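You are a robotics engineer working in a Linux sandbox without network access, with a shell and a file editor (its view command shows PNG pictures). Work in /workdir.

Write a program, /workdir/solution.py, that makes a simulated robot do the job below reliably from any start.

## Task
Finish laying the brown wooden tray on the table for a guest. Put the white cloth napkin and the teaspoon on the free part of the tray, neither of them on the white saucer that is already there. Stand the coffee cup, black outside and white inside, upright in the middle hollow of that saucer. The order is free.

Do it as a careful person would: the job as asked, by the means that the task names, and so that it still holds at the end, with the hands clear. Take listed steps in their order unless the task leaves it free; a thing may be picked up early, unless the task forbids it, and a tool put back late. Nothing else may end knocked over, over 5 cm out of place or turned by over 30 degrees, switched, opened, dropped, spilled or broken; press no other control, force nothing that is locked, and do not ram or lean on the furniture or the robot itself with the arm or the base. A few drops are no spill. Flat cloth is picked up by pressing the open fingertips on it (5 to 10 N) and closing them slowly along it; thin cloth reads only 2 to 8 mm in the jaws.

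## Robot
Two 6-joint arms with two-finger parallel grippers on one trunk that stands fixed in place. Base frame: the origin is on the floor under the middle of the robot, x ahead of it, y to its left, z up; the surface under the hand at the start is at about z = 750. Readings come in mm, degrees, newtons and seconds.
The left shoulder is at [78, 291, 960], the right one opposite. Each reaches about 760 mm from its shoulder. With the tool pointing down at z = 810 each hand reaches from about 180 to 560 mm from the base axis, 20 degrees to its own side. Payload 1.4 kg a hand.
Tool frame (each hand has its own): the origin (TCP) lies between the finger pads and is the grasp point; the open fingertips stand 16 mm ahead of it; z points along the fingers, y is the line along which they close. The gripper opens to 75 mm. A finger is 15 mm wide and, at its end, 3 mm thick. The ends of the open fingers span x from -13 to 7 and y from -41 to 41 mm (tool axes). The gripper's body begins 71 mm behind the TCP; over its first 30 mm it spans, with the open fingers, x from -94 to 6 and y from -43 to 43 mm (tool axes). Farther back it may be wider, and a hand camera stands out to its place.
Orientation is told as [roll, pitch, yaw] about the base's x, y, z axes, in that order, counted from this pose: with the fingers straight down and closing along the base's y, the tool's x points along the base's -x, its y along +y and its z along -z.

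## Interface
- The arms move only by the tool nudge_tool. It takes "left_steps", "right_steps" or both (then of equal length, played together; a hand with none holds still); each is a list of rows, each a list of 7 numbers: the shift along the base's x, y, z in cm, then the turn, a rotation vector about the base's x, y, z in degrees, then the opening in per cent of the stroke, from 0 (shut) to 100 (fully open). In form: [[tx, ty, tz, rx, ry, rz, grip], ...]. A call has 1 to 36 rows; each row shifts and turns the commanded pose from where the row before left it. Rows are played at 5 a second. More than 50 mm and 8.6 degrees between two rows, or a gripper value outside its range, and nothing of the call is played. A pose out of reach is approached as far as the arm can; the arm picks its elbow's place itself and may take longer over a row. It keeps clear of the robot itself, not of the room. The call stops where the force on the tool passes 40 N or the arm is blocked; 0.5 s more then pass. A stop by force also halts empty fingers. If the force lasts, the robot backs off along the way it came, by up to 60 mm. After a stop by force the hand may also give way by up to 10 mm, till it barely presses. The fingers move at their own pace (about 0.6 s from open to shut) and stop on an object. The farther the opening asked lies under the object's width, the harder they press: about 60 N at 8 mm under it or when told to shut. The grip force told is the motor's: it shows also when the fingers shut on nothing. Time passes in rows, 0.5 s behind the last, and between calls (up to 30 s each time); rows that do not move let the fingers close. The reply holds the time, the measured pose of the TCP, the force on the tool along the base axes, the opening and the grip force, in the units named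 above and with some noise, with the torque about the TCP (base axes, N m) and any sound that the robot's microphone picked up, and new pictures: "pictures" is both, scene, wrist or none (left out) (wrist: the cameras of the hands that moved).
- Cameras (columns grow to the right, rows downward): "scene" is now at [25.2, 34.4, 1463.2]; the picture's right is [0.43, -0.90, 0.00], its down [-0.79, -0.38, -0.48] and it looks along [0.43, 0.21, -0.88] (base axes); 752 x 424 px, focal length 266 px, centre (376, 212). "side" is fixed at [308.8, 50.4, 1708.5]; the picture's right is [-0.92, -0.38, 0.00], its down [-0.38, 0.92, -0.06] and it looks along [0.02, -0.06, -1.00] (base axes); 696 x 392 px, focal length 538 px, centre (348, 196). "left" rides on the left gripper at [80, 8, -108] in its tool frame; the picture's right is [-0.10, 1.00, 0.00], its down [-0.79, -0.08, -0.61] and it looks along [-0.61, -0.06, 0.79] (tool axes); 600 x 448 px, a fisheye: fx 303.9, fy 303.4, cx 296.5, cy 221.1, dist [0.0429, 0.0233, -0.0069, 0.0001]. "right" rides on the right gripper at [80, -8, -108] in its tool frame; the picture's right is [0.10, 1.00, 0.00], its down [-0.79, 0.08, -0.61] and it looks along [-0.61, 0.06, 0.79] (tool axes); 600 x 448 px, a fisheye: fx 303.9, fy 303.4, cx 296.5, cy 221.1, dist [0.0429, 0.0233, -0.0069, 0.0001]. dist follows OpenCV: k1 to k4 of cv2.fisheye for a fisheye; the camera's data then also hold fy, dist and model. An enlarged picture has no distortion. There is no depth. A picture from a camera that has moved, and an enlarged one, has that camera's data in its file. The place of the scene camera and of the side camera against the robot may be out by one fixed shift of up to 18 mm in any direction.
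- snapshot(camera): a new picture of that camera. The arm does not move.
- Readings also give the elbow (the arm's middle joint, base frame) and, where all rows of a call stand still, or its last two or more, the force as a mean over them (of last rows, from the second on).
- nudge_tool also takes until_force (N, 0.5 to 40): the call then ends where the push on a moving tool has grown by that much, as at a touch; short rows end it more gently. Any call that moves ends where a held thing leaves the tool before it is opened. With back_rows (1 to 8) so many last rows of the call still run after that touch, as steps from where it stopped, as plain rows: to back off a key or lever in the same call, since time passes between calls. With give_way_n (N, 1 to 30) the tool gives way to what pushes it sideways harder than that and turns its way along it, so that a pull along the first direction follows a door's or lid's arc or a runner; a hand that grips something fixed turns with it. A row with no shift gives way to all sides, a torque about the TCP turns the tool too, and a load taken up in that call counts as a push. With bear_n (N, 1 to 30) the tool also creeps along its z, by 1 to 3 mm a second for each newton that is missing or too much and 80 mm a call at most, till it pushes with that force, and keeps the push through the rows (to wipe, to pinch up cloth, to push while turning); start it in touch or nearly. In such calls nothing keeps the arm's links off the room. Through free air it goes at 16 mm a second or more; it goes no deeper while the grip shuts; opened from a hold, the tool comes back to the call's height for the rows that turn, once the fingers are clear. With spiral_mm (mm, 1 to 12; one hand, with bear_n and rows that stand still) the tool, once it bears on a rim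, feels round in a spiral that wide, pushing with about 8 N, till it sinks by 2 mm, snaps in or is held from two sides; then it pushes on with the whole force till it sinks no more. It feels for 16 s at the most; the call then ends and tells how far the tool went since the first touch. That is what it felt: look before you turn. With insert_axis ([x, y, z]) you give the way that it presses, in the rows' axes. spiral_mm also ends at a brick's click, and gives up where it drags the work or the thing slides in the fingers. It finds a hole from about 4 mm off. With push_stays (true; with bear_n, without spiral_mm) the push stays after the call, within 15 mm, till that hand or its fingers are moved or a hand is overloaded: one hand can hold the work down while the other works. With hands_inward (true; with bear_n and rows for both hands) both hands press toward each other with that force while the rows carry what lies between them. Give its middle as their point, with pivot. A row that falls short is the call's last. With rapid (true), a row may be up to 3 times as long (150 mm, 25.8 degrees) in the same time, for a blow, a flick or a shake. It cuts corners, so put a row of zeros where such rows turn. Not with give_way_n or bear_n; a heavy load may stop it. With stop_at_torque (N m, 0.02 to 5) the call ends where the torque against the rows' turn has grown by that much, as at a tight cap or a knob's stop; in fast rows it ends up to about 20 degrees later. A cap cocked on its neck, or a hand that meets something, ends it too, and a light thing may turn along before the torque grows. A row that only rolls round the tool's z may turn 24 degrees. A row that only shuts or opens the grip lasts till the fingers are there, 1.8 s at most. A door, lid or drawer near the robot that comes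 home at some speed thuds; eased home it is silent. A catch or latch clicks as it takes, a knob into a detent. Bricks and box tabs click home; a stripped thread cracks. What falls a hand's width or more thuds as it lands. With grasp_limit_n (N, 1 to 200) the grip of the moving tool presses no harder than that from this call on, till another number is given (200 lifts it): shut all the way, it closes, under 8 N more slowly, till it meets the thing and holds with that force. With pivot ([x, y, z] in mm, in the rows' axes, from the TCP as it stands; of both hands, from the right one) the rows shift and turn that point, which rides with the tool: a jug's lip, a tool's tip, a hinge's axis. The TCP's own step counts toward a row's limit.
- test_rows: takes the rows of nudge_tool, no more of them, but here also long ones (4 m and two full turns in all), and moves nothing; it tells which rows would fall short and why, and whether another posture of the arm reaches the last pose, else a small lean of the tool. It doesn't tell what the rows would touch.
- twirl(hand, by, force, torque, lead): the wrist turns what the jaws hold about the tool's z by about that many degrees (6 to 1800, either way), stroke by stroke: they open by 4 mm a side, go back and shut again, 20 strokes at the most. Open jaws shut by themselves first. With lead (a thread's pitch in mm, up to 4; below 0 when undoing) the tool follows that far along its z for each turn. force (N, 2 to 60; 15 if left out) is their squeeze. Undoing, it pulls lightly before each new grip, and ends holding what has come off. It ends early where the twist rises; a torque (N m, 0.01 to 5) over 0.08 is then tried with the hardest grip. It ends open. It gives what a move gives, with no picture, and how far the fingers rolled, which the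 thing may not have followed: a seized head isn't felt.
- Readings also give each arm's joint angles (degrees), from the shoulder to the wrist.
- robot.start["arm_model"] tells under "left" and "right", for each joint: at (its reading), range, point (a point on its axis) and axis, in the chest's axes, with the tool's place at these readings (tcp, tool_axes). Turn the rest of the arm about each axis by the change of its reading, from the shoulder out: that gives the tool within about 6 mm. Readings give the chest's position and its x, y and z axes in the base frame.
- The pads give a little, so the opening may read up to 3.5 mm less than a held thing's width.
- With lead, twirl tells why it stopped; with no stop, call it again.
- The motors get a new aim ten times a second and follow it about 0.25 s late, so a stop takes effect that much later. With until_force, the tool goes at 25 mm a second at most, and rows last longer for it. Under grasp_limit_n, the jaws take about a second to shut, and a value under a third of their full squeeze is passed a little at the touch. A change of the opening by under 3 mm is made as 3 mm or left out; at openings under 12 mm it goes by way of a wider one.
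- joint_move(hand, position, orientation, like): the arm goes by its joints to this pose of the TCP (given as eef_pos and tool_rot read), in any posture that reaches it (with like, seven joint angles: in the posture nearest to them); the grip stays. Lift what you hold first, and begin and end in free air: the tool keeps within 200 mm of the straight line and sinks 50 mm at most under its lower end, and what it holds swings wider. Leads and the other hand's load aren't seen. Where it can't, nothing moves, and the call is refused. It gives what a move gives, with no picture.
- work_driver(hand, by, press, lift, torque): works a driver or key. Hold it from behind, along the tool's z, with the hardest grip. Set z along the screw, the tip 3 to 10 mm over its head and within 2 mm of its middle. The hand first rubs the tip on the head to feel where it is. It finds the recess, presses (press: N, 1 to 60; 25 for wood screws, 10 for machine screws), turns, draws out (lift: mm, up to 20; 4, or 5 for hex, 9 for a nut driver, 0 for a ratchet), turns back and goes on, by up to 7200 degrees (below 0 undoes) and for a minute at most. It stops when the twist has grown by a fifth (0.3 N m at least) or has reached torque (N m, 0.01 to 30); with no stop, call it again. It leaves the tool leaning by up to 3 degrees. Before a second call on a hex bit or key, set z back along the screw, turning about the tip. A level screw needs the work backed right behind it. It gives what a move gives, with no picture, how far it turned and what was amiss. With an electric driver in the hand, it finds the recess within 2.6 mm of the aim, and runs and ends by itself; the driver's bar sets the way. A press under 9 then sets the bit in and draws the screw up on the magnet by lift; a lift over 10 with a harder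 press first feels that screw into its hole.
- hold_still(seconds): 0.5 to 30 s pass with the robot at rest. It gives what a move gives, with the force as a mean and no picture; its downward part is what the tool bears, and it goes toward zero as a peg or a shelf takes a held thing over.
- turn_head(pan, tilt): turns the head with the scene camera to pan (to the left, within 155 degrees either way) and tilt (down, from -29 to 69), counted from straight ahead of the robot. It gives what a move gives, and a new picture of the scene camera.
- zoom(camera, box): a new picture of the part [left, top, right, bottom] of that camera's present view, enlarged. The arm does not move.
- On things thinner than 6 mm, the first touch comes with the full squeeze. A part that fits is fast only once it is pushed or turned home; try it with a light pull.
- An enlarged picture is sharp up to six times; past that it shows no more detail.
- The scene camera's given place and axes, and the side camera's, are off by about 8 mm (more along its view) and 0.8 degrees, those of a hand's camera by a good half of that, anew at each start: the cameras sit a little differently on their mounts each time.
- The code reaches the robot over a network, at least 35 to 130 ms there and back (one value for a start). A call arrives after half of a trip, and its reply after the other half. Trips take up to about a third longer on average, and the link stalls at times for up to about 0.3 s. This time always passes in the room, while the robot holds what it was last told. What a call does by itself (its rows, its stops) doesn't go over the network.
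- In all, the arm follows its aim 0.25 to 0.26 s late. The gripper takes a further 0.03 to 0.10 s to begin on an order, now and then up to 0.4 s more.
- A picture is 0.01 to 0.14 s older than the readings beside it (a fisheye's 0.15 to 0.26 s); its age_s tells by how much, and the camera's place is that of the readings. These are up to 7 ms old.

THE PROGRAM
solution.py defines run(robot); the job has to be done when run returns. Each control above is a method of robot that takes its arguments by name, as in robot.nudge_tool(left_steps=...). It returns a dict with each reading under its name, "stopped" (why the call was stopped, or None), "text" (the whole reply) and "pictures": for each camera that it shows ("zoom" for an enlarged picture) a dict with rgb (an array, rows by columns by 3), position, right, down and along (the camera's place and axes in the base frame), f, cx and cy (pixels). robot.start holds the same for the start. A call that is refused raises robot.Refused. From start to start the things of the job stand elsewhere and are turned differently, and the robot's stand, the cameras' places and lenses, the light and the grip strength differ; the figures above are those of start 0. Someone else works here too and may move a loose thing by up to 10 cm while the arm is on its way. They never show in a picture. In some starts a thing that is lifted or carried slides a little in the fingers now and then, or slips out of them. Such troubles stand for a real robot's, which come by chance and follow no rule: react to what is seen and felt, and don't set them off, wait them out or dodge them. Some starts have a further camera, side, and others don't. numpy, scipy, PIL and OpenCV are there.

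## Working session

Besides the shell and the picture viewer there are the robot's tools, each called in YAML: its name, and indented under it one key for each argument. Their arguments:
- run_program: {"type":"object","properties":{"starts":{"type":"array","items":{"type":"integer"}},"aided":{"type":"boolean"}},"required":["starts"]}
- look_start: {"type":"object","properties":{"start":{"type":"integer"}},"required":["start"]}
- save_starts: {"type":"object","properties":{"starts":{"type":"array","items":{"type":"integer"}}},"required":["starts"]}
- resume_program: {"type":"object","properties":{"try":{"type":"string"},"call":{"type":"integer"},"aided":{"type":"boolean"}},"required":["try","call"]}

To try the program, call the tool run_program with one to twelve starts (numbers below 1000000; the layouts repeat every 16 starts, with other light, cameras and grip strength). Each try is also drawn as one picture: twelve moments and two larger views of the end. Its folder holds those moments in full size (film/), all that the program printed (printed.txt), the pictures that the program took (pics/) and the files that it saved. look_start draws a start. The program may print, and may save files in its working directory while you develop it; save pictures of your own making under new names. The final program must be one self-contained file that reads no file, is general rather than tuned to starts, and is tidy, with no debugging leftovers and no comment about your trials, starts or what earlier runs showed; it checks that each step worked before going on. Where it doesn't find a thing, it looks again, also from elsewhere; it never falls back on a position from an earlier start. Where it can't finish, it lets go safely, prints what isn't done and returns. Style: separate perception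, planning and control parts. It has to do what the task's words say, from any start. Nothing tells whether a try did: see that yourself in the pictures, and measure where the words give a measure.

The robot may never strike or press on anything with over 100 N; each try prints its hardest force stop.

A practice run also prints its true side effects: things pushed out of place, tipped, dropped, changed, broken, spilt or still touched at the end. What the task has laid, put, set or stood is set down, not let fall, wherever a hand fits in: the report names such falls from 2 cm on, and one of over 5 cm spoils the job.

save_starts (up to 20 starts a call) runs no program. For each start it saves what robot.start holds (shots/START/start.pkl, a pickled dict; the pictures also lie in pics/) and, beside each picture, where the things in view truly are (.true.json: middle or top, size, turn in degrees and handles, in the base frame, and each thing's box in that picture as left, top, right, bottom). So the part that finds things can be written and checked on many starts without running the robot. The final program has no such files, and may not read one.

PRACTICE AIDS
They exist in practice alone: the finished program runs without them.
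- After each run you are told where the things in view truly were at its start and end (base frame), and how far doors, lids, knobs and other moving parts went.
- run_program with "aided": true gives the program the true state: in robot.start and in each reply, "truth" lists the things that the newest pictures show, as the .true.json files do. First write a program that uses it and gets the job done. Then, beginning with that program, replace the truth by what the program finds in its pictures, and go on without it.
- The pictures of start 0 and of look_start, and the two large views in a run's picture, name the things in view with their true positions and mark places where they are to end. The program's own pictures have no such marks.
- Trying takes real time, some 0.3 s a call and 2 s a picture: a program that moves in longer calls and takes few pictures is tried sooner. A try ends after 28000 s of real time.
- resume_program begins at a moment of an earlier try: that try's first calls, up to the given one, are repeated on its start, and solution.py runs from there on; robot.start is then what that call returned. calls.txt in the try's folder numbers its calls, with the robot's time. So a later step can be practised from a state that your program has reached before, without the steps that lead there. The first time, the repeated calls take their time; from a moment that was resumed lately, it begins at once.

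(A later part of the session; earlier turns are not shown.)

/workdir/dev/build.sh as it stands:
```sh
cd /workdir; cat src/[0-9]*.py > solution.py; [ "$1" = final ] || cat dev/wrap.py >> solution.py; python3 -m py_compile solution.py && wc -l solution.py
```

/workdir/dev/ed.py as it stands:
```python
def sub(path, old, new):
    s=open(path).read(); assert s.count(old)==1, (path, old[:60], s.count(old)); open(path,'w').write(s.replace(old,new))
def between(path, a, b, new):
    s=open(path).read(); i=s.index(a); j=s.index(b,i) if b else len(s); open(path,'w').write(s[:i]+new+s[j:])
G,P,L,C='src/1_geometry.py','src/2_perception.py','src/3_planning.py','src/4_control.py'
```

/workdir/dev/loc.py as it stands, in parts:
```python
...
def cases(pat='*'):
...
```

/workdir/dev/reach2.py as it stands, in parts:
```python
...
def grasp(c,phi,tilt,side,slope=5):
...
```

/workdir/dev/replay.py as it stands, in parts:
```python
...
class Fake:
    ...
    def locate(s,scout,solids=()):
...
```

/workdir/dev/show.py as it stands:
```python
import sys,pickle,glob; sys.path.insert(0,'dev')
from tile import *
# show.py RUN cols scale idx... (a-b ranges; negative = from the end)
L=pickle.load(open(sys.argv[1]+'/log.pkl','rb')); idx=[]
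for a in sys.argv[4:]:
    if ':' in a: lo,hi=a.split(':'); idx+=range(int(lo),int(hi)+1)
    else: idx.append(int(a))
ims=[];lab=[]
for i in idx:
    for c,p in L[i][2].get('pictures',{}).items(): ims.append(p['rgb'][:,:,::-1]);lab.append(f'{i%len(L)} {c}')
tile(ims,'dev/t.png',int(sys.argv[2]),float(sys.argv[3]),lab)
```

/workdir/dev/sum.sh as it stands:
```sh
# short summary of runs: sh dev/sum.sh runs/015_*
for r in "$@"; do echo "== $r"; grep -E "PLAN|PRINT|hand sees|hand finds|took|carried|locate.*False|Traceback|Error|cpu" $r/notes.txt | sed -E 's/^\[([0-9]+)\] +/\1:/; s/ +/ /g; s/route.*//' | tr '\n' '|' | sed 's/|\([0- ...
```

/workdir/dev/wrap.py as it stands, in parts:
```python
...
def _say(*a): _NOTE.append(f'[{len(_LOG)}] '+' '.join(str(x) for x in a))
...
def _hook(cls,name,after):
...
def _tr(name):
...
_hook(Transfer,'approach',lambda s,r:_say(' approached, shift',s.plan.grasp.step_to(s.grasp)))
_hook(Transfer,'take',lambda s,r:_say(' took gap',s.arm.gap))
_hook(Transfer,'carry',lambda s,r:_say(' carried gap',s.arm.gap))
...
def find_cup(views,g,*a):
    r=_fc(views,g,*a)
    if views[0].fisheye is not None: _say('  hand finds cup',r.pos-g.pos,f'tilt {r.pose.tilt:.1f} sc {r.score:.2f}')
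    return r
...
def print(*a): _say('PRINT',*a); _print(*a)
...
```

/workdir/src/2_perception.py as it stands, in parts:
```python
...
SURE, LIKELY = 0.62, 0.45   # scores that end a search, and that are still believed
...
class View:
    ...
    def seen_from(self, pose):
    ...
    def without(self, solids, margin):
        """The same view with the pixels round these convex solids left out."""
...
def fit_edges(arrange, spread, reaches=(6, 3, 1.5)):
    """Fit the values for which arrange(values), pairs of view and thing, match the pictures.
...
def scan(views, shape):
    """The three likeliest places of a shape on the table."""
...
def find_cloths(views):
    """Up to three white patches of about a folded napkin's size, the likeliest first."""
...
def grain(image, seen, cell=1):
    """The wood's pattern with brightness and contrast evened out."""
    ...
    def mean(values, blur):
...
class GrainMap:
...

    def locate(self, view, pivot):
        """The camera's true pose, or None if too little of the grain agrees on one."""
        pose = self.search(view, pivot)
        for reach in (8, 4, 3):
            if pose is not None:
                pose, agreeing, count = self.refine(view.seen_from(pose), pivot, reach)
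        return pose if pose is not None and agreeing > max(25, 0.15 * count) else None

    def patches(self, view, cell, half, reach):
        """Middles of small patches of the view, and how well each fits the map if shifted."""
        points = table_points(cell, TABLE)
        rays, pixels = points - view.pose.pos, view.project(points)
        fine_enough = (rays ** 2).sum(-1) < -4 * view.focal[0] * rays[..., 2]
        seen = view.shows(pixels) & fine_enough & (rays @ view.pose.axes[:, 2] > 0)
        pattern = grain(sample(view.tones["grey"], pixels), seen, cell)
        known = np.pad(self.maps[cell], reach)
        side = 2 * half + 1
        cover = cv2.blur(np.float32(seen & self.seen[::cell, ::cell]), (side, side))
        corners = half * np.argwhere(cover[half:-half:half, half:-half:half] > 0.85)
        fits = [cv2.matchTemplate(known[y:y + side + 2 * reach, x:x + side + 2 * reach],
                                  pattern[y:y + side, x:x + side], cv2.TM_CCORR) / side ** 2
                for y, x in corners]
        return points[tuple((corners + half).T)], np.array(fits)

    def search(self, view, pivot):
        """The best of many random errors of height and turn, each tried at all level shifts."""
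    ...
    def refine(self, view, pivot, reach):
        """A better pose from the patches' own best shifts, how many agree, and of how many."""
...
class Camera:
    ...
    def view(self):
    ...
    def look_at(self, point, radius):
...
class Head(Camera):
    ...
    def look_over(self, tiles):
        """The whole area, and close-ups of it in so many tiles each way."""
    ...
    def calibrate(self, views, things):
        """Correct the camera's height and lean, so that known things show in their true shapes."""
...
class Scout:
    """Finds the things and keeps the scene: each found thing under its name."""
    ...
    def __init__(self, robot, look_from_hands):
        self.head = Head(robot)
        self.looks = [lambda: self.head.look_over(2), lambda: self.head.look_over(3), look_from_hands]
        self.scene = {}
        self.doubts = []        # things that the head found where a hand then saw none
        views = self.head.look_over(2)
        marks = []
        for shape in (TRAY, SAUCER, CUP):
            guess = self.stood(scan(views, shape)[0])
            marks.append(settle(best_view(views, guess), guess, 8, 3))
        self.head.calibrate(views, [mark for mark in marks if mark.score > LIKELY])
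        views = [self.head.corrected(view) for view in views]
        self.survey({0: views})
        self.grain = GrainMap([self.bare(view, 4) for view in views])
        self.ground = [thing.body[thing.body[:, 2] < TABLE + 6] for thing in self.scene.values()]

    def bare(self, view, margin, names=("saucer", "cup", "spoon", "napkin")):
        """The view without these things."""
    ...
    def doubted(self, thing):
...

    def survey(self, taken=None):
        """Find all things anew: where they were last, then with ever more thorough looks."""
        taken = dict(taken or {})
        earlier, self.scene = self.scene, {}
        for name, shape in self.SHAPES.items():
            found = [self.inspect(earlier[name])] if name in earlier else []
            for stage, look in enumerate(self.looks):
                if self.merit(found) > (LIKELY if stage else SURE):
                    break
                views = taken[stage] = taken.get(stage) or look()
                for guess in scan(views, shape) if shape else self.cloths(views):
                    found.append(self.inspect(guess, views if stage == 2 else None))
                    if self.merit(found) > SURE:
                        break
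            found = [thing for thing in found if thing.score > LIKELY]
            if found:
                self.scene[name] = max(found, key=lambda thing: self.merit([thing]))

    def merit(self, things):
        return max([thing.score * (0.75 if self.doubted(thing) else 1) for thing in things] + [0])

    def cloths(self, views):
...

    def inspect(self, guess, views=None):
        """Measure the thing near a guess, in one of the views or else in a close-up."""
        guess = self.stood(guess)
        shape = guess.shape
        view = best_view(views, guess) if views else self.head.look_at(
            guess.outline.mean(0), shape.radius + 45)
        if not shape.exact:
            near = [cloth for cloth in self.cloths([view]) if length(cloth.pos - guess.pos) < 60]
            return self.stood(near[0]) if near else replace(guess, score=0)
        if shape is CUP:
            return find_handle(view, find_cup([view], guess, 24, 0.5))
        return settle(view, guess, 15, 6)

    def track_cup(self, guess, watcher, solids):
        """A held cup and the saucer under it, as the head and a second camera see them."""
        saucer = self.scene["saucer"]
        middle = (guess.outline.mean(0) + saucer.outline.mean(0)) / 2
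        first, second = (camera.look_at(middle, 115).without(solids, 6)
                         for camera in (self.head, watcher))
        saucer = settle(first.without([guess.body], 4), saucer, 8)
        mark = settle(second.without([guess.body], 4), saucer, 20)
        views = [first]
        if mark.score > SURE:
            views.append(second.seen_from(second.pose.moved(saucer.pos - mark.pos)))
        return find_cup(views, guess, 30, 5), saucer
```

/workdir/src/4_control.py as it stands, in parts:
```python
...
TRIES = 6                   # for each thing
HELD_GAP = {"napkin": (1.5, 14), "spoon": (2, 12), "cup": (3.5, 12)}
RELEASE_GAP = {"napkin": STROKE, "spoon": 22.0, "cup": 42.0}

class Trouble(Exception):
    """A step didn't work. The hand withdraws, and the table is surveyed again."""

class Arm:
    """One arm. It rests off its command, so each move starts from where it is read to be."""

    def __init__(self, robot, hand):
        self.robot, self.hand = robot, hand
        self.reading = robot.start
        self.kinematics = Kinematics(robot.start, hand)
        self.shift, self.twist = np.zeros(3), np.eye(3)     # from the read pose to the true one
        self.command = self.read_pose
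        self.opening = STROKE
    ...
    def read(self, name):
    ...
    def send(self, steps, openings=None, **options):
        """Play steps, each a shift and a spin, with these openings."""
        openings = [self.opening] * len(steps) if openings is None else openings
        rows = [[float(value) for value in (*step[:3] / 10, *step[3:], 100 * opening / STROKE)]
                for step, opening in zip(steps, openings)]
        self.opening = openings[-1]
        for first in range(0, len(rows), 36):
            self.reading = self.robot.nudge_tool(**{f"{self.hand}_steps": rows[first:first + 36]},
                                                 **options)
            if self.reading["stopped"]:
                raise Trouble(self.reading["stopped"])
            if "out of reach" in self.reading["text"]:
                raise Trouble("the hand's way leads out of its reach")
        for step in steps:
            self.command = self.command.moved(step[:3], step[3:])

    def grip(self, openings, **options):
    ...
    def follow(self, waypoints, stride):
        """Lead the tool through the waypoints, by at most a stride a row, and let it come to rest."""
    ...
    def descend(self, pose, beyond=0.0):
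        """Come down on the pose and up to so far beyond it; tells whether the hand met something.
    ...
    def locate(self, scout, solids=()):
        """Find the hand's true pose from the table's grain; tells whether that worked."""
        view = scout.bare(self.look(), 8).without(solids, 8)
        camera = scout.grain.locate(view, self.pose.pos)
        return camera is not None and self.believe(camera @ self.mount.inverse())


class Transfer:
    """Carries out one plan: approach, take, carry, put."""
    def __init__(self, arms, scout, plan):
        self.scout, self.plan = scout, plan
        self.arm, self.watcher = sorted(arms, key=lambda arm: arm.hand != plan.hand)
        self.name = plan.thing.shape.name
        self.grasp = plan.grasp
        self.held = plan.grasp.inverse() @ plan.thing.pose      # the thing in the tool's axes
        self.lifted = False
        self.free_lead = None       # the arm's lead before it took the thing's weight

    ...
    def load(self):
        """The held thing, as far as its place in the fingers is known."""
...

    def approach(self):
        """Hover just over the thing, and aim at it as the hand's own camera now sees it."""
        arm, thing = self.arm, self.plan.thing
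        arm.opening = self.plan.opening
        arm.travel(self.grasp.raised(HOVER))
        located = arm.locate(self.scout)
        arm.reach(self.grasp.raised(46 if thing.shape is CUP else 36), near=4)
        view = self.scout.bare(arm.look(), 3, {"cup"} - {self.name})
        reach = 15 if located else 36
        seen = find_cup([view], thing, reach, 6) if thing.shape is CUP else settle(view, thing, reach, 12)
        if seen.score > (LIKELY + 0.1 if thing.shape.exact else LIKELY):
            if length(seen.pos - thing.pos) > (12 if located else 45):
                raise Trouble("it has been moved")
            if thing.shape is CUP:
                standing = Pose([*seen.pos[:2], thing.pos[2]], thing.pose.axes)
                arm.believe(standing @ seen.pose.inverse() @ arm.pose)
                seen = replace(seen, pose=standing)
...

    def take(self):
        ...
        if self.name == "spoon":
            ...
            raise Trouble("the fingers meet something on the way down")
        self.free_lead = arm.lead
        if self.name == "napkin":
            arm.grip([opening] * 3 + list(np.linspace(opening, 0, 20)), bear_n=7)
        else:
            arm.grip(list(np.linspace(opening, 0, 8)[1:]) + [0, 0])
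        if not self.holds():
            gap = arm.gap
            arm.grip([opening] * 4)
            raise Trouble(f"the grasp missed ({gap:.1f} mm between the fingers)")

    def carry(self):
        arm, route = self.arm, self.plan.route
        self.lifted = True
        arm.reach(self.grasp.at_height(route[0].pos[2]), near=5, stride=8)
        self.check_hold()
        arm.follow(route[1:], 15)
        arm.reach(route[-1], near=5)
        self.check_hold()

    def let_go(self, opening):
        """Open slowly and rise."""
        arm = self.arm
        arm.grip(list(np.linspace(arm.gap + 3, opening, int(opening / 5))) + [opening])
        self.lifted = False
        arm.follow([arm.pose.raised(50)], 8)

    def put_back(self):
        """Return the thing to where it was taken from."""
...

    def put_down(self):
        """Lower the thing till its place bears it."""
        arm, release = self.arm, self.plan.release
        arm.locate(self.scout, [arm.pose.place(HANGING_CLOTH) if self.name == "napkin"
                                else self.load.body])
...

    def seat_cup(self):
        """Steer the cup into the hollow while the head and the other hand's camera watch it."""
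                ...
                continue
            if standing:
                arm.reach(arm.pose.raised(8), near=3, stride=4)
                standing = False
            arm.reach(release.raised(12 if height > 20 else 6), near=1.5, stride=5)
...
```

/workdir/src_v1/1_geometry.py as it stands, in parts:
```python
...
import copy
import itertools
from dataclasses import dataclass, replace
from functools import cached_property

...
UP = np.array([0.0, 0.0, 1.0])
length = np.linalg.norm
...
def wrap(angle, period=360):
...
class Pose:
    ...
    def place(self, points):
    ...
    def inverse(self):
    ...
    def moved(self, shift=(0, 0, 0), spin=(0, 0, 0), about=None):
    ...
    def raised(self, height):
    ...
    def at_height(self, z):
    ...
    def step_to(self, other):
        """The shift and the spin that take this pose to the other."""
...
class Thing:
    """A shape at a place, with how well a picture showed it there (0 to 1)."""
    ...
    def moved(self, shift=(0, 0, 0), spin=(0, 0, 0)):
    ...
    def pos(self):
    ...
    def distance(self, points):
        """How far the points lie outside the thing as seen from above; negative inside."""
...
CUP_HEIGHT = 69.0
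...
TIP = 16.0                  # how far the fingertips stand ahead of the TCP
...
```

View /workdir/dev/t.png

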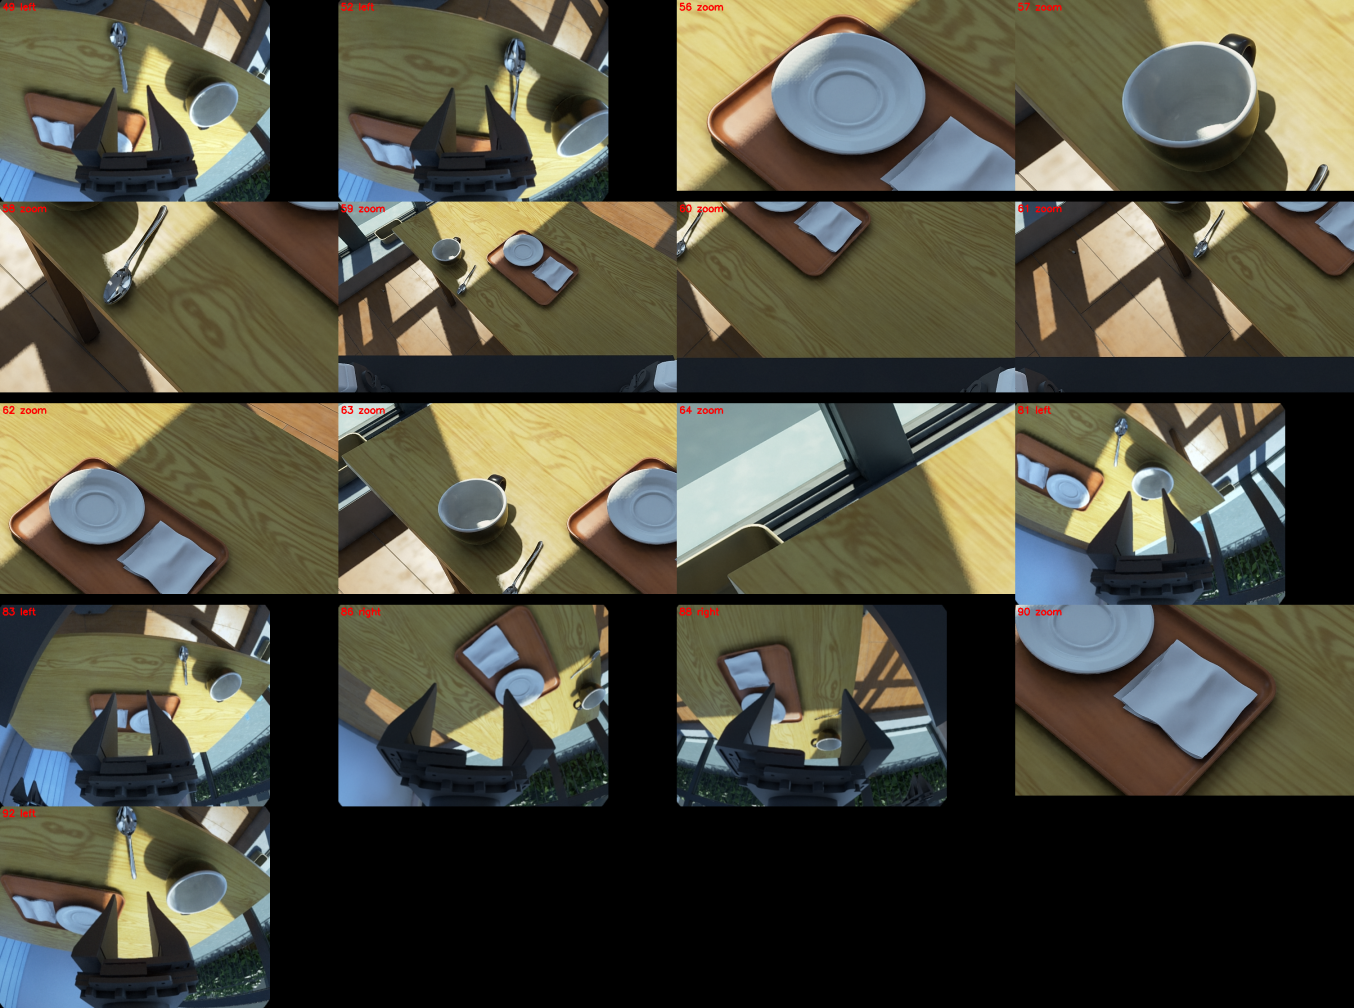

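```bash
cd /workdir && cat > dev/slide.py <<'EOF'
import sys,pickle,re,numpy as np
np.set_printoptions(precision=0,suppress=True,linewidth=220)
for run in sys.argv[1:]:
    L=pickle.load(open(run+'/log.pkl','rb')); N=open(run+'/notes.txt').read().split('\n'); hand=None
    for l in N:
        m=re.match(r'\[(\d+)\] +(PLAN (\w+) (\w+).*tilt (\d+)|took|carried)',l)
        if not m: continue
        if m[3]: name,hand,tilt=m[3],m[4],m[5]
        elif name=='cup' and m[2]=='took': i0=int(m[1])-1
        elif name=='cup':
            o=[]
            for i in range(i0,int(m[1])):
                r=L[i][2]; t=[t for t in r.get('truth',[]) if t['name']=='coffee cup']
                if t: o.append(f"z{t[0]['foot_top_z'][0]-750:.0f} d{np.mean(t[0]['foot_top_z'])-r[hand+'_eef_pos'][2]:.0f} t{t[0]['tilt']} g{r[hand+'_finger_gap']}")
            print(run[6:],hand[0],tilt,'F',L[i0][2][hand+'_grip_force'],' | '.join(o))
EOF
python3 dev/slide.py runs/01[456]_*
```

```text
14_start1 l 43 F 36.7 z0 d-24 t0 g8.2 | z-4 d-29 t5 g7.9 | z32 d-28 t3 g7.9 | z56 d-26 t3 g7.9 | z47 d-28 t3 g7.9 | z38 d-27 t2 g7.9
14_start1 r 35 F 10.5 z0 d-21 t0 g7.6 | z11 d-27 t4 g7.3 | z29 d-26 t3 g7.3 | z37 d-25 t4 g7.3 | z42 d-24 t5 g7.3 | z39 d-24 t5 g7.3
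15_start14 r 35 F 9.3 z0 d-21 t0 g6.8 | z-3 d-28 t6 g7.0 | z29 d-26 t3 g7.0 | z41 d-25 t2 g7.0 | z60 d-19 t2 g7.0 | z46 d-21 t1 g7.0
15_start2 l 36 F 8.4 z0 d-21 t0 g7.7 | z-1 d-27 t7 g7.5 | z36 d-25 t3 g7.5 | z51 d-25 t1 g7.4 | z35 d-27 t2 g7.4
15_start3 r 35 F 44.5 z0 d-31 t0 g6.8 | z-5 d-36 t5 g6.8 | z31 d-35 t2 g6.8 | z44 d-34 t0 g6.8 | z62 d-27 t5 g6.8 | z48 d-28 t3 g6.8
15_start5 l 26 F 56.1 z-1 d-16 t1 g7.0 | z22 d-20 t3 g7.0 | z34 d-20 t1 g6.8 | z42 d-19 t1 g6.8 | z57 d-22 t4 g6.5 | z41 d-23 t3 g6.5
15_start6 l 43 F 41.5 z0 d-23 t0 g7.6 | z-3 d-29 t6 g7.6 | z24 d-28 t4 g7.6 | z40 d-27 t2 g7.6 | z53 d-25 t2 g7.6 | z41 d-26 t2 g7.6 | z35 d-27 t2 g7.6
15_start7 l 43 F 8.4 z-1 d-31 t1 g7.8 | z0 d-35 t2 g7.4 | z30 d-38 t4 g7.4 | z33 d-44 t9 g7.4 | z23 d-42 t8 g7.4
16_start10 l 43 F 13.2 z-1 d-34 t1 g7.4 | z0 d-36 t5 g7.4 | z33 d-38 t2 g7.4 | z36 d-41 t5 g7.4 | z32 d-40 t4 g7.4
16_start11 l 35 F 51.8 z0 d-14 t0 g6.6 | z-1 d-39 t3 g4.3 | z7 d-40 t5 g4.3 | z11 d-40 t5 g4.3 | z16 d-41 t6 g4.3 | z20 d-39 t8 g4.3 | z13 d-38 t7 g4.3
16_start12 l 43 F 10.9 z-1 d-26 t1 g8.2 | z5 d-28 t2 g8.2 | z33 d-30 t3 g8.2 | z43 d-33 t6 g8.2 | z30 d-32 t5 g8.2
16_start13 l 35 F 51.7 z0 d-18 t0 g6.0 | z4 d-19 t4 g5.9 | z37 d-21 t1 g5.9 | z49 d-20 t5 g5.7 | z41 d-19 t3 g5.7
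16_start14 r 50 F 12.4 z0 d-22 t1 g8.4 | z-2 d-27 t2 g7.9 | z16 d-30 t5 g7.9 | z25 d-29 t6 g7.9 | z45 d-23 t6 g7.9 | z45 d-24 t7 g7.9 | z37 d-25 t7 g7.9 | z32 d-25 t6 g7.9
16_start15 l 43 F 37.4 z-1 d-24 t1 g8.0 | z-6 d-28 t5 g7.8 | z27 d-29 t3 g7.8 | z34 d-29 t2 g7.8 | z40 d-33 t5 g7.8 | z29 d-32 t4 g7.8
16_start4 l 43 F 11.4 z0 d-20 t0 g7.8 | z2 d-23 t5 g7.8 | z39 d-23 t1 g7.8 | z56 d-24 t3 g7.8 | z41 d-23 t2 g7.8
16_start8 l 43 F 8.7 z0 d-18 t0 g7.5 | z-2 d-22 t2 g7.5 | z32 d-24 t6 g7.8 | z43 d-25 t9 g7.8 | z31 d-25 t7 g7.8
```

```bash
cd /workdir && python3 - <<'EOF'
import pickle
for run in ['016_start11','016_start8','015_start7','016_start13','016_start15']:
    L=pickle.load(open(f'runs/{run}/log.pkl','rb')); o=[]
    for i,(n,k,r) in enumerate(L):
        if n=='nudge_tool':
            h='left' if 'left_steps' in k else 'right'
            if k[h+'_steps'][-1][6]==0: o.append(f"{i}{h[0]}:{r[h+'_grip_force']:.0f}/{r[h+'_finger_gap']}")
    print(run,' '.join(o))
EOF
python3 dev/calls.py runs/016_start11 123:125 | cut -c1-250;  python3 dev/calls.py runs/016_start11 124 | tail -22 | grep -v right
```

```text
016_start11 28r:60/3.6 29r:60/3.6 30r:60/3.6 31r:60/3.6 32r:60/3.6 33r:60/3.6 34r:60/3.6 35r:60/3.6 36r:60/3.6 37r:60/3.6 38r:60/3.6 39r:60/3.6 40r:60/3.6 41r:60/3.6 42r:60/3.6 68l:10/5.9 69l:46/0.0 70l:46/0.0 71l:46/0.0 92l:12/5.9 93l:12/5.9 94l:13/5.9 95l:13/5.9 96l:12/5.9 97l:13/5.9 98l:12/5.9 99l:12/5.9 100l:13/5.9 101l:13/5.9 102l:12/5.9 103l:12/5.9 123l:52/6.6 124l:60/4.3 125l:60/4.3 126l:60/4.3 127l:60/4.3 128l:59/4.3 129l:60/4.3 134l:60/4.3 135l:60/4.3 136l:59/4.3 137l:60/4.3 138l:60/4.3 139l:60/4.3 140l:60/4.3 143l:60/4.3 144l:60/4.3 145l:60/4.3 146l:60/4.3 149l:60/4.3
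016_start8 29r:59/3.8 30r:59/3.5 31r:59/3.5 32r:60/3.5 33r:59/3.5 34r:59/3.5 35r:59/3.5 36r:59/3.5 37r:59/3.5 38r:59/3.5 39r:58/3.5 40r:59/3.5 41r:59/3.5 42r:59/3.5 93r:59/5.2 94r:59/5.2 95r:59/5.2 96r:59/5.2 97r:59/5.2 98r:59/5.2 99r:59/5.2 100r:59/5.2 101r:59/5.2 102r:59/5.2 103r:59/5.2 104r:59/5.2 105r:59/5.2 106r:59/5.2 128l:9/7.5 129l:9/7.5 130l:10/7.8 131l:10/7.8 132l:10/7.8 137l:10/7.8 138l:9/7.8 139l:10/7.8 140l:11/7.8 141l:10/7.8 142l:10/7.8 143l:10/7.8 144l:10/7.8 147l:9/7.5
015_start7 32r:52/4.0 33r:52/3.7 34r:51/3.7 35r:52/3.7 36r:52/3.7 37r:52/3.7 38r:52/3.7 39r:51/3.7 40r:52/3.7 41r:52/3.7 42r:52/3.7 43r:52/3.7 44r:52/3.7 45r:52/3.7 78r:52/5.3 79r:52/5.3 80r:52/5.3 81r:52/5.3 82r:52/5.3 83r:52/5.3 84r:52/5.3 85r:52/5.3 86r:52/5.3 87r:52/5.3 88r:52/5.3 109l:8/7.8 110l:8/7.4 111l:8/7.4 112l:8/7.4 113l:8/7.4 118l:8/7.4 119l:7/7.4 122l:7/7.4 123l:8/7.4 124l:7/7.4 125l:8/7.4 128l:7/7.4
016_start13 24r:52/3.8 25r:52/3.7 26r:52/3.7 27r:52/3.7 28r:52/3.7 29r:52/3.7 30r:52/3.7 31r:52/3.7 32r:52/3.7 33r:52/3.7 34r:52/3.7 35r:52/3.7 36r:52/3.7 37r:52/3.7 65l:8/6.3 66l:8/6.3 67l:9/6.3 68l:8/6.3 69l:8/6.3 70l:8/6.3 71l:8/6.3 72l:8/6.3 73l:8/6.3 74l:8/6.3 75l:8/6.3 76l:8/6.3 77l:9/6.4 107l:52/6.0 108l:52/5.9 109l:52/5.9 110l:52/5.7 111l:52/5.7 116l:52/5.7 117l:52/5.7 118l:52/5.7 121l:52/5.7 122l:52/5.7 125l:52/5.7 128l:52/5.7 129l:52/5.7 130l:52/5.7 131l:52/5.7 132l:52/5.7 133l:53/5.7 134l:52/5.7 135l:53/5.7 136l:52/5.7 137l:52/5.7 140l:52/5.7 143l:52/5.7 144l:52/5.7 145l:52/5.7 146l:52/5.7 147l:52/5.7 148l:53/5.7 149l:52/5.7 150l:52/5.6 151l:52/5.6 152l:53/5.6 153l:52/5.6 154l:52/5.6 155l:52/5.6 156l:52/5.4 159l:52/5.4 160l:52/5.4 163l:52/5.4 164l:52/5.4 165l:51/5.4 166l:52/5.4 167l:52/5.4 170l:52/5.4 173l:52/5.4 176l:52/5.4 177l:52/5.4 178l:52/5.4 179l:52/5.4 180l:52/5.4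 181l:52/5.4 182l:52/5.4 183l:52/5.4 184l:52/5.4 187l:52/5.4
016_start15 24r:3/7.6 25r:44/3.6 26r:44/3.6 58r:44/3.6 59r:44/3.6 60r:44/3.6 61r:44/3.6 62r:44/3.6 88r:53/4.0 89r:53/4.0 90r:54/4.0 91r:53/4.0 92r:53/4.0 93r:53/4.0 94r:54/4.0 95r:54/4.0 96r:53/4.0 97r:53/4.0 98r:53/4.0 99r:53/4.0 100r:53/4.0 101r:53/4.0 102r:53/4.0 103r:54/4.0 139l:9/5.9 140l:10/5.9 141l:10/5.9 142l:9/5.9 143l:10/5.9 144l:10/5.9 145l:9/5.9 146l:9/5.9 147l:10/5.9 148l:9/5.9 149l:9/5.9 172l:37/8.0 173l:37/7.8 174l:37/7.8 175l:37/7.8 176l:37/7.8 177l:38/7.8 182l:36/7.8 183l:37/7.8 184l:37/7.8 185l:37/7.8 186l:37/7.8 187l:37/7.8 190l:36/7.8 191l:37/7.8 192l:37/7.8 193l:37/7.8 194l:37/7.6 197l:37/7.6 198l:37/7.6 201l:36/7.6
123 left 9 sum [0. 0. 0.] [0. 0. 0.] g 0 {} -> [594.0, 354.7, 798.7] [-8.9, -33.0, -24.2] q [-11.4, 55.8, 0.0, 66.4, 35.0, 63.9, -32.9] F [-2.3, -0.7, 0.3] gap 6.6 None 220.7
124 left 7 sum [ 1.5 -0.2 47.1] [-0.  -0.6 -0.1] g 0 {} -> [588.0, 355.3, 827.2] [-9.7, -31.1, -23.6] q [-11.4, 54.1, 0.0, 62.4, 42.7, 64.5, -33.0] F [1.0, 1.0, -3.8] gap 4.3 None 223.3
125 left 4 sum [ 7.5 -0.8 18.6] [-0.2 -2.6 -0.3] g 0 {} -> [592.5, 356.1, 838.3] [-8.3, -32.6, -24.6] q [-11.3, 52.7, 0.0, 62.7, 42.0, 64.5, -33.2] F [5.7, 0.9, -3.9] gap 4.3 None 224.7
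124 left 7 sum [ 1.5 -0.2 47.1] [-0.  -0.6 -0.1] g 0 {} -> [588.0, 355.3, 827.2] [-9.7, -31.1, -23.6] q [-11.4, 54.1, 0.0, 62.4, 42.7, 64.5, -33.0] F [1.0, 1.0, -3.8] gap 4.3 None 223.3
time: 223.3
left_eef_pos: [588.0, 355.3, 827.2]
left_tool_rot: [-9.7, -31.1, -23.6]
left_contact_force: [1.0, 1.0, -3.8]
left_ft_torque: [0.04, -0.07, 0.0]
left_finger_gap: 4.3
left_grip_force: 60.2
left_joint angles: [-11.4, 54.1, 0.0, 62.4, 42.7, 64.5, -33.0]
left_elbow: [289.0, 345.9, 1115.0]
left joints allow a turn about the tool's z of: [80.0, -150.0]
chest position: [-0.1, 0.1, 960.0]
chest axes: [[1.0, 0.0, -0.0001], [0.0, 1.0, 0.0], [0.0001, 0.0, 1.0]]
head pan, tilt: [0.0, 58.0]
```

```bash
cd /workdir && cp -r src src_v2
python3 - <<'EOF'
exec(open('dev/ed.py').read())
between(P,'    def locate(self, view, pivot):\n        """The camera\'s true pose','    def patches(','''    def locate(self, view, pivot, hint):
        """The camera's true pose, from a search or a hint; None if too little grain agrees."""
        best, most = None, 25
        for pose in (self.search(view, pivot), hint):
            for reach in (8, 4, 3):
                if pose is not None:
                    pose, agreeing, count = self.refine(view.seen_from(pose), pivot, reach)
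            if pose is not None and agreeing > max(most, 0.15 * count):
                best, most = pose, agreeing
        return best

''')
sub(P,'''        self.looks = [lambda: self.head.look_over(2), lambda: self.head.look_over(3), look_from_hands]
''','''        self.looks = [partial(self.head.look_over, tiles) for tiles in (2, 3)] + [look_from_hands]
''')
sub(G,'from functools import cached_property','from functools import cached_property, partial')
sub(P,'''        self.head.calibrate(views, [mark for mark in marks if mark.score > LIKELY])
''','''        if marks := [mark for mark in marks if mark.score > LIKELY]:
            self.head.calibrate(views, marks)
''')
sub(P,'self.survey({0: views})','self.survey([views])')
between(P,'    def survey(self, taken=None):','    def merit(','''    def survey(self, taken=()):
        """Find all things anew. Those of the looks that are already taken may be given."""
        taken = list(taken)
        earlier, self.scene = self.scene, {}
        for name, shape in self.SHAPES.items():
            found = []
            for things, enough in self.searches(shape, earlier.get(name), taken):
                for thing in things:
                    found.append(thing)
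                    if self.merit(thing) > SURE:
                        break
                if any(self.merit(thing) > enough for thing in found):
                    break
            if found := [thing for thing in found if thing.score > LIKELY]:
                self.scene[name] = max(found, key=self.merit)

    def searches(self, shape, last, taken):
        """Ever more thorough searches: each gives its finds, and the merit that will do."""
        if last:
            yield [self.inspect(last)], SURE
            around = [self.head.look_at(last.pos, 190)]
            yield map(self.inspect, self.guesses(around, shape)), SURE
        for stage, look in enumerate(self.looks):
            if stage == len(taken):
                taken.append(look())
            views = taken[stage] if look is self.looks[-1] else None
            yield (self.inspect(guess, views) for guess in self.guesses(taken[stage], shape)), LIKELY

''')
between(P,'    def merit(','    def inspect(','''    def merit(self, thing):
        return thing.score * (0.75 if self.doubted(thing) else 1)

    def guesses(self, views, shape):
        if shape:
            return scan(views, shape)
        return find_cloths([self.bare(view, 2, ("saucer", "cup", "spoon")) for view in views])

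''')
sub(P,'''            near = [cloth for cloth in self.cloths([view]) if length(cloth.pos - guess.pos) < 60]
''','''            cloths = self.guesses([view], None)
            near = [cloth for cloth in cloths if length(cloth.pos - guess.pos) < 60]
''')
sub(P,'''    def track_cup(self''','''    def place_camera(self, view, pivot):
        """A hand camera's true pose, or None: by the grain, helped by tray and saucer."""
        marks = [(self.bare(view, 6, covers), self.scene[name]) for name, covers in
                 (("tray", ("saucer", "cup", "napkin")), ("saucer", ("cup",)))]

        def arrange(error):
            pose = view.pose.moved(error[:3], error[3:], pivot)
            return [(part.seen_from(pose), mark) for part, mark in marks]

        error, share = fit_edges(arrange, [8, 8, 5, 3, 3, 3], (16, 8, 4, 2))
        hint = view.pose.moved(error[:3], error[3:], pivot)
        return self.grain.locate(self.bare(view, 8), pivot, hint) or (hint if share > 0.75 else None)

    def track_cup(self''')

between(C,'HELD_GAP = ','RELEASE_GAP','''HELD_GAP = (1.2, 14)        # between the fingers when they hold one of the things
''')
sub(C,'''class Arm:
''','''class Slip(Trouble):
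    """The robot felt the held thing leave the fingers."""


class Arm:
''')
sub(C,'''            if self.reading["stopped"]:
                raise Trouble(self.reading["stopped"])
''','''            if reason := self.reading["stopped"]:
                self.command = self.read_pose
                raise (Slip if "left the tool" in reason else Trouble)(reason)
''')
between(C,'''        """Find the hand's true pose from''','''        return camera is not None''','''        """Find the hand's true pose from what its camera sees; tells whether that worked."""
        camera = scout.place_camera(self.look().without(solids, 8), self.pose.pos)
''')
between(C,'        self.held = plan.grasp.inverse()','    def approach(','''        self.taken = plan.grasp.inverse() @ plan.thing.pose     # the thing in the tool's axes
        self.held = self.taken      # the same, as last seen
        self.lifted = False
        self.free_lead = None       # the arm's lead before it took the thing's weight

    def run(self):
        try:
            self.approach()
            self.take()
            self.carry()
            if self.name == "cup" and self.scout.scene["saucer"].distance(self.plan.goal.pos) < 0:
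                self.seat_cup()
            else:
                self.put_down()
        except Trouble:
            if self.arm.opening < self.plan.opening / 2:
                self.give_up()
            raise

    @property
    def load(self):
        """The held thing, as far as its place in the fingers is known."""
        return Thing(self.plan.thing.shape, self.arm.pose @ self.held)

    @property
    def droop(self):
        """How much lower the thing hangs in the fingers than when it was taken."""
        return (self.arm.pose @ self.taken).pos[2] - self.load.pos[2]

    def check_hold(self):
        if not HELD_GAP[0] < self.arm.gap < HELD_GAP[1]:
            raise Trouble(f"it isn't in the fingers ({self.arm.gap:.1f} mm between them)")

    def check_slide(self):
        """See with the hand's own camera whether the fingers still reach well over the rim."""
        seen = find_cup([self.arm.look()], self.load, 24, 8)
        if seen.score > SURE:
            self.held = self.arm.pose.inverse() @ seen.pose
            if self.held.inverse().place(TIP * UP)[2] > CUP_HEIGHT - 9:
                raise Trouble("it has slid in the fingers")

''')
between(C,'        self.free_lead = arm.lead\n','    def let_go(','''        self.free_lead = arm.lead
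        if self.name == "napkin":
            with suppress(Slip):    # the fold gives way between the fingers as it forms
                arm.grip([opening] * 3 + list(np.linspace(opening, 0, 20)), bear_n=7)
        else:
            arm.grip(list(np.arange(opening, 13, -6)))
        arm.grip([0, 0])
        self.check_hold()

    def carry(self):
        """Lift the thing and take it along the route, leg by leg, checking the hold."""
        arm, route = self.arm, self.plan.route
        self.lifted = True
        arm.reach(self.grasp.at_height(route[0].pos[2]), near=5, stride=8)
        for leg in np.array_split(route[1:], np.ceil(len(route) / 10)):
            self.check_hold()
            if self.name == "cup":
                self.check_slide()
            arm.follow([pose.raised(self.droop) for pose in leg], 15)
        arm.reach(route[-1].raised(self.droop), near=5)
        self.check_hold()

''')
between(C,'    def put_back(self):','    def put_down(','''    def give_up(self):
        """Open the fingers; a lifted thing first goes back to where it was taken from."""
        arm = self.arm
        with suppress(Trouble):
            if self.lifted and arm.gap > HELD_GAP[0]:
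                route = [pose.raised(self.droop) for pose in self.plan.route]
                nearest = np.argmin([length(pose.pos - arm.pose.pos) for pose in route])
                arm.follow([arm.pose.at_height(route[nearest].pos[2])] + route[nearest::-1], 12)
                arm.descend(self.grasp.raised(self.droop), 16)
        self.let_go(self.plan.opening)

''')
sub(C,'''        self.lifted = False
        arm.follow([arm.pose.raised(50)], 8)''','''        arm.follow([arm.pose.raised(50)], 8)''')
sub(C,'arm, release = self.arm, self.plan.release\n','arm, release = self.arm, self.plan.release.raised(self.droop)\n')
sub(C,'''            if standing:
                arm.reach(arm.pose.raised(8)''','''            if standing:
                self.free_lead[:2] += shift[:2]
                arm.reach(arm.pose.raised(8)''')
sub(G,'import itertools\n','import itertools\nfrom contextlib import suppress\n')
W='dev/wrap.py'
sub(W,"_hook(Transfer,'take',lambda s,r:_say(' took gap',s.arm.gap))","""_hook(Transfer,'take',lambda s,r:_say(' took gap',s.arm.gap,'F',s.arm.read('grip_force')))
_cs=Transfer.check_slide
def _check_slide(s):
    try: _cs(s)
    finally: _say(f'  slide: depth {CUP_HEIGHT-s.held.inverse().place(TIP*UP)[2]:.1f} droop {s.droop:.1f} foot {s.load.pos[2]-761:.1f} tilt {s.load.pose.tilt:.1f} gap',s.arm.gap,_tr('cup'))
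Transfer.check_slide=_check_slide""")
sub(W,"    if views[0].fisheye is not None: _say('  hand finds cup'","    if views[0].fisheye is not None: _say('  hand finds cup' if a[1]!=8 else '  own cam'")
EOF
sed -n '/def take/,/def carry/p' src/4_control.py; sh dev/build.sh
```

```text
    def take(self):
        arm, opening = self.arm, self.plan.opening
        if self.name == "spoon":
            if not arm.descend(self.grasp, 12) or arm.pose.pos[2] > self.grasp.pos[2] + 16:
                raise Trouble("the fingertips don't find the surface beside it")
            arm.ease_off(2)
        elif arm.descend(self.grasp.raised(8 if self.name == "napkin" else 0)):
            raise Trouble("the fingers meet something on the way down")
        self.free_lead = arm.lead
        if self.name == "napkin":
            with suppress(Slip):    # the fold gives way between the fingers as it forms
                arm.grip([opening] * 3 + list(np.linspace(opening, 0, 20)), bear_n=7)
        else:
            arm.grip(list(np.arange(opening, 13, -6)))
        arm.grip([0, 0])
        self.check_hold()

    def carry(self):
1576 solution.py
```

```bash
cd /workdir && python3 - <<'EOF'
exec(open('dev/ed.py').read())
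sub(C,"        arm.grip(list(np.linspace(arm.gap + 3, opening, int(opening / 5))) + [opening])\n","        arm.grip([*np.arange(arm.gap + 3, opening - 3, 4.5), opening, opening])\n")
sub(C,"np.array_split(route[1:], np.ceil(len(route) / 10))","np.array_split(route[1:], 1 + len(route) // 11)")
sub(C,"arm.grip(list(np.arange(opening, 13, -6)))","arm.grip(np.arange(opening, 13, -6))")
EOF
sh dev/build.sh; cat > dev/l3.py <<'EOF'
exec(open('dev/loc.py').read())
bad=0
for c in cases(sys.argv[1]):
    s=Scout.__new__(Scout); s.scene=c['scene']; s.grain=c['gm']
    cam=s.place_camera(c['raw'],c['before'].pos)
    d=c['after'].step_to(cam@c['mount'].inverse()) if cam else None
    if d is None or length(d[0])>1: print(c['run'],c['i'],d)
EOF
export OMP_NUM_THREADS=1; time python3 dev/l3.py '*'
```

```text
1576 solution.py
014_start1 71 (array([ 0.9, -1.3,  4. ]), array([-0.9, -0.5,  0.5]))
016_start11 78 (array([ 0.4,  0.3, -1.1]), array([ 0. , -0.1, -0.1]))
016_start13 69 (array([-16.3,  14.3, -15.1]), array([-4.5, -3.2, -1.6]))
016_start14 68 (array([-8. , -1.8,  2.2]), array([ 0.5, -0.5,  1.5]))
016_start14 86 (array([ 0. , -2.3, -2.8]), array([ 0. , -0.4,  0.5]))
real	5m27.298s
user	5m18.045s
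sys	0m10.045s
```

run_program:
  starts: [27]
  aided: true

```text
start 27: the program ran to its end; ended at 257 s after 163 calls; force stops 0; side effects: none; picture: runs/017_start27/film.png
truly, at the start (base frame, mm): cloth napkin middle [322.0, 22.0, 752.0], its own corners [[330.0, 100.0, 751.0], [316.0, 94.0, 753.0], [322.0, 92.0, 753.0], [325.0, 94.0, 755.0]], 28% lying open; tray top [483.0, -61.0, 754.0], turned -134.0 degrees; teaspoon middle [346.0, 170.0, 757.0], turned 44.0 degrees; coffee cup middle [561.0, 325.0, 784.0], turned 130.0 degrees; saucer top [540.0, -30.0, 761.0], turned -135.0 degrees; wooden tray middle [483.0, -61.0, 757.0], turned -134.0 degrees; saucer middle [540.0, -30.0, 765.0], turned -135.0 degrees
truly, at the end (base frame, mm): cloth napkin middle [447.0, -134.0, 759.0], its own corners [[519.0, -131.0, 755.0], [515.0, -124.0, 765.0], [515.0, -136.0, 769.0], [512.0, -143.0, 770.0]], 25% lying open; tray top [483.0, -61.0, 754.0], turned -134.0 degrees; teaspoon middle [387.0, -56.0, 761.0], turned 49.0 degrees; coffee cup middle [529.0, -22.0, 796.0], turned 150.0 degrees; saucer top [541.0, -30.0, 761.0], turned -135.0 degrees
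The spoon: the hand doesn't see it where the head did. Looking again.
The tray is laid.
```

```bash
cd /workdir; ls runs | tail -3; sh dev/sum.sh runs/017_*; grep -E "slide|own cam|track|handed" runs/017_start27/notes.txt | cut -c1-170
```

```text
016_start4
016_start8
017_start27
== runs/017_start27
14:PLAN napkin right cost 7 open 75 tilt 0/0 |19:hand sees [2.5 2.5 0. ] 1.7 sc 0.96|26:took gap 3.7 F 43.8|32:carried gap 3.7
53:PLAN spoon left cost 13 open 34 tilt 0/0 |57:hand sees [-17.5 6.4 0. ] -2.2 sc 0.12|57:PRINT The spoon: the hand doesn't see it where the head did. Looking again.
66:PLAN spoon left cost 14 open 34 tilt 0/0 |70:hand sees [-0.8 0.8 0. ] -0.7 sc 0.84|85:took gap 5.5 F 59.7|88:carried gap 5.5
107:PLAN cup left cost 38 open 42 tilt 25/25 |112:hand finds cup [-3. -7.1 4.3] tilt 1.0 sc 0.99|124:took gap 5.9 F 60.3|132:carried gap 5.9|164:PRINT The tray is laid.|164:cpu 44|
[154]   track rel [0.8 1.8 1.9] tilt 2.3 sc 0.82/0.99 guess [0.  2.5 0.7] TRUE rel [0.4 0.5] tilt 3 z 1.5
4
[127]   own cam [ 4.7 -4.2  2.5] tilt 2.1 sc 0.98
[127]   slide: depth 24.5 droop -2.5 foot 34.3 tilt 2.1 gap 5.9 TRUE rel [ 30.3 338.7] tilt 2 z 37.5
[129]   own cam [-0.3 -0.2 -0.2] tilt 2.3 sc 0.91
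[129]   slide: depth 24.0 droop -2.3 foot 32.1 tilt 2.3 gap 5.9 TRUE rel [ 18.9 225.5] tilt 1 z 37.5
[131]   own cam [-3.1 -0.4 -1.6] tilt 3.4 sc 0.53
[131]   slide: depth 24.0 droop -2.4 foot 41.0 tilt 1.4 gap 5.9 TRUE rel [ 10.9 104.7] tilt 2 z 48.0
[136]   track rel [-1.2 -5.4 37. ] tilt 2.3 sc 0.91/0.98 guess [ 6.  -1.4 29.7] TRUE rel [-1.6 -3.5] tilt 2 z 36.0
[146]   track rel [-0.4 -0.4 11.1] tilt 0.2 sc 0.87/0.99 guess [-0.5 -0.6 10.9] TRUE rel [-0.6 -0.5] tilt 1 z 10.5
[151]   track rel [ 0.6 -0.9  6.9] tilt 0.6 sc 0.87/0.99 guess [ 0.7 -0.4  6.4] TRUE rel [-0.6 -0.5] tilt 1 z 6.0
[152]   handed over [ 0.6 -0.4  3.3] [-3.  -0.3  0.3]
[154]   track rel [0.8 1.8 1.9] tilt 2.3 sc 0.82/0.99 guess [0.  2.5 0.7] TRUE rel [0.4 0.5] tilt 3 z 1.5
```

```bash
cd /workdir && python3 dev/show.py runs/017_start27 3 0.7 108 111 126 128 130 153; sed -n '/PLAN cup/,$p' runs/017_start27/notes.txt | cut -c1-170 | head -14
```

```text
[107] PLAN cup left cost 38 open 42 tilt 25/25 route 27 z 852
[109]   locate left True [-12.5   9.3   7.1] [-1.5 -2.   1.5]
[111]   reach [ 0.8  1.5 -0.4] [ 0.1 -0.2  0. ] lead [  76.7 -513.3 -124.5    4.    13.8   14.9]
[112]   hand finds cup [-3.  -7.1  4.3] tilt 1.0 sc 0.99
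[117]   reach [-0.4 -0.9  0.3] [ 0.2 -0.1 -0. ] lead [  77.  -514.4 -124.8    4.    14.2   14.9]
[117]  approached, shift (array([-3. , -7.1, -0. ]), array([-0.,  0.,  0.]))
[122]   descend False [-0.7  0.3 -2.3] [-0.1  0.   0. ] lead [  75.4 -516.  -126.     3.5   14.6   14.7] F [ 0.3 -0.4  0.7]
[124]  took gap 5.9 F 60.3
[126]   reach [1.  0.3 0.9] [-0.2 -0.2  0.2] lead [  83.8 -516.2  -95.9    3.    11.    15. ]
[127]   own cam [ 4.7 -4.2  2.5] tilt 2.1 sc 0.98
[127]   slide: depth 24.5 droop -2.5 foot 34.3 tilt 2.1 gap 5.9 TRUE rel [ 30.3 338.7] tilt 2 z 37.5
[129]   own cam [-0.3 -0.2 -0.2] tilt 2.3 sc 0.91
[129]   slide: depth 24.0 droop -2.3 foot 32.1 tilt 2.3 gap 5.9 TRUE rel [ 18.9 225.5] tilt 1 z 37.5
[131]   own cam [-3.1 -0.4 -1.6] tilt 3.4 sc 0.53
```

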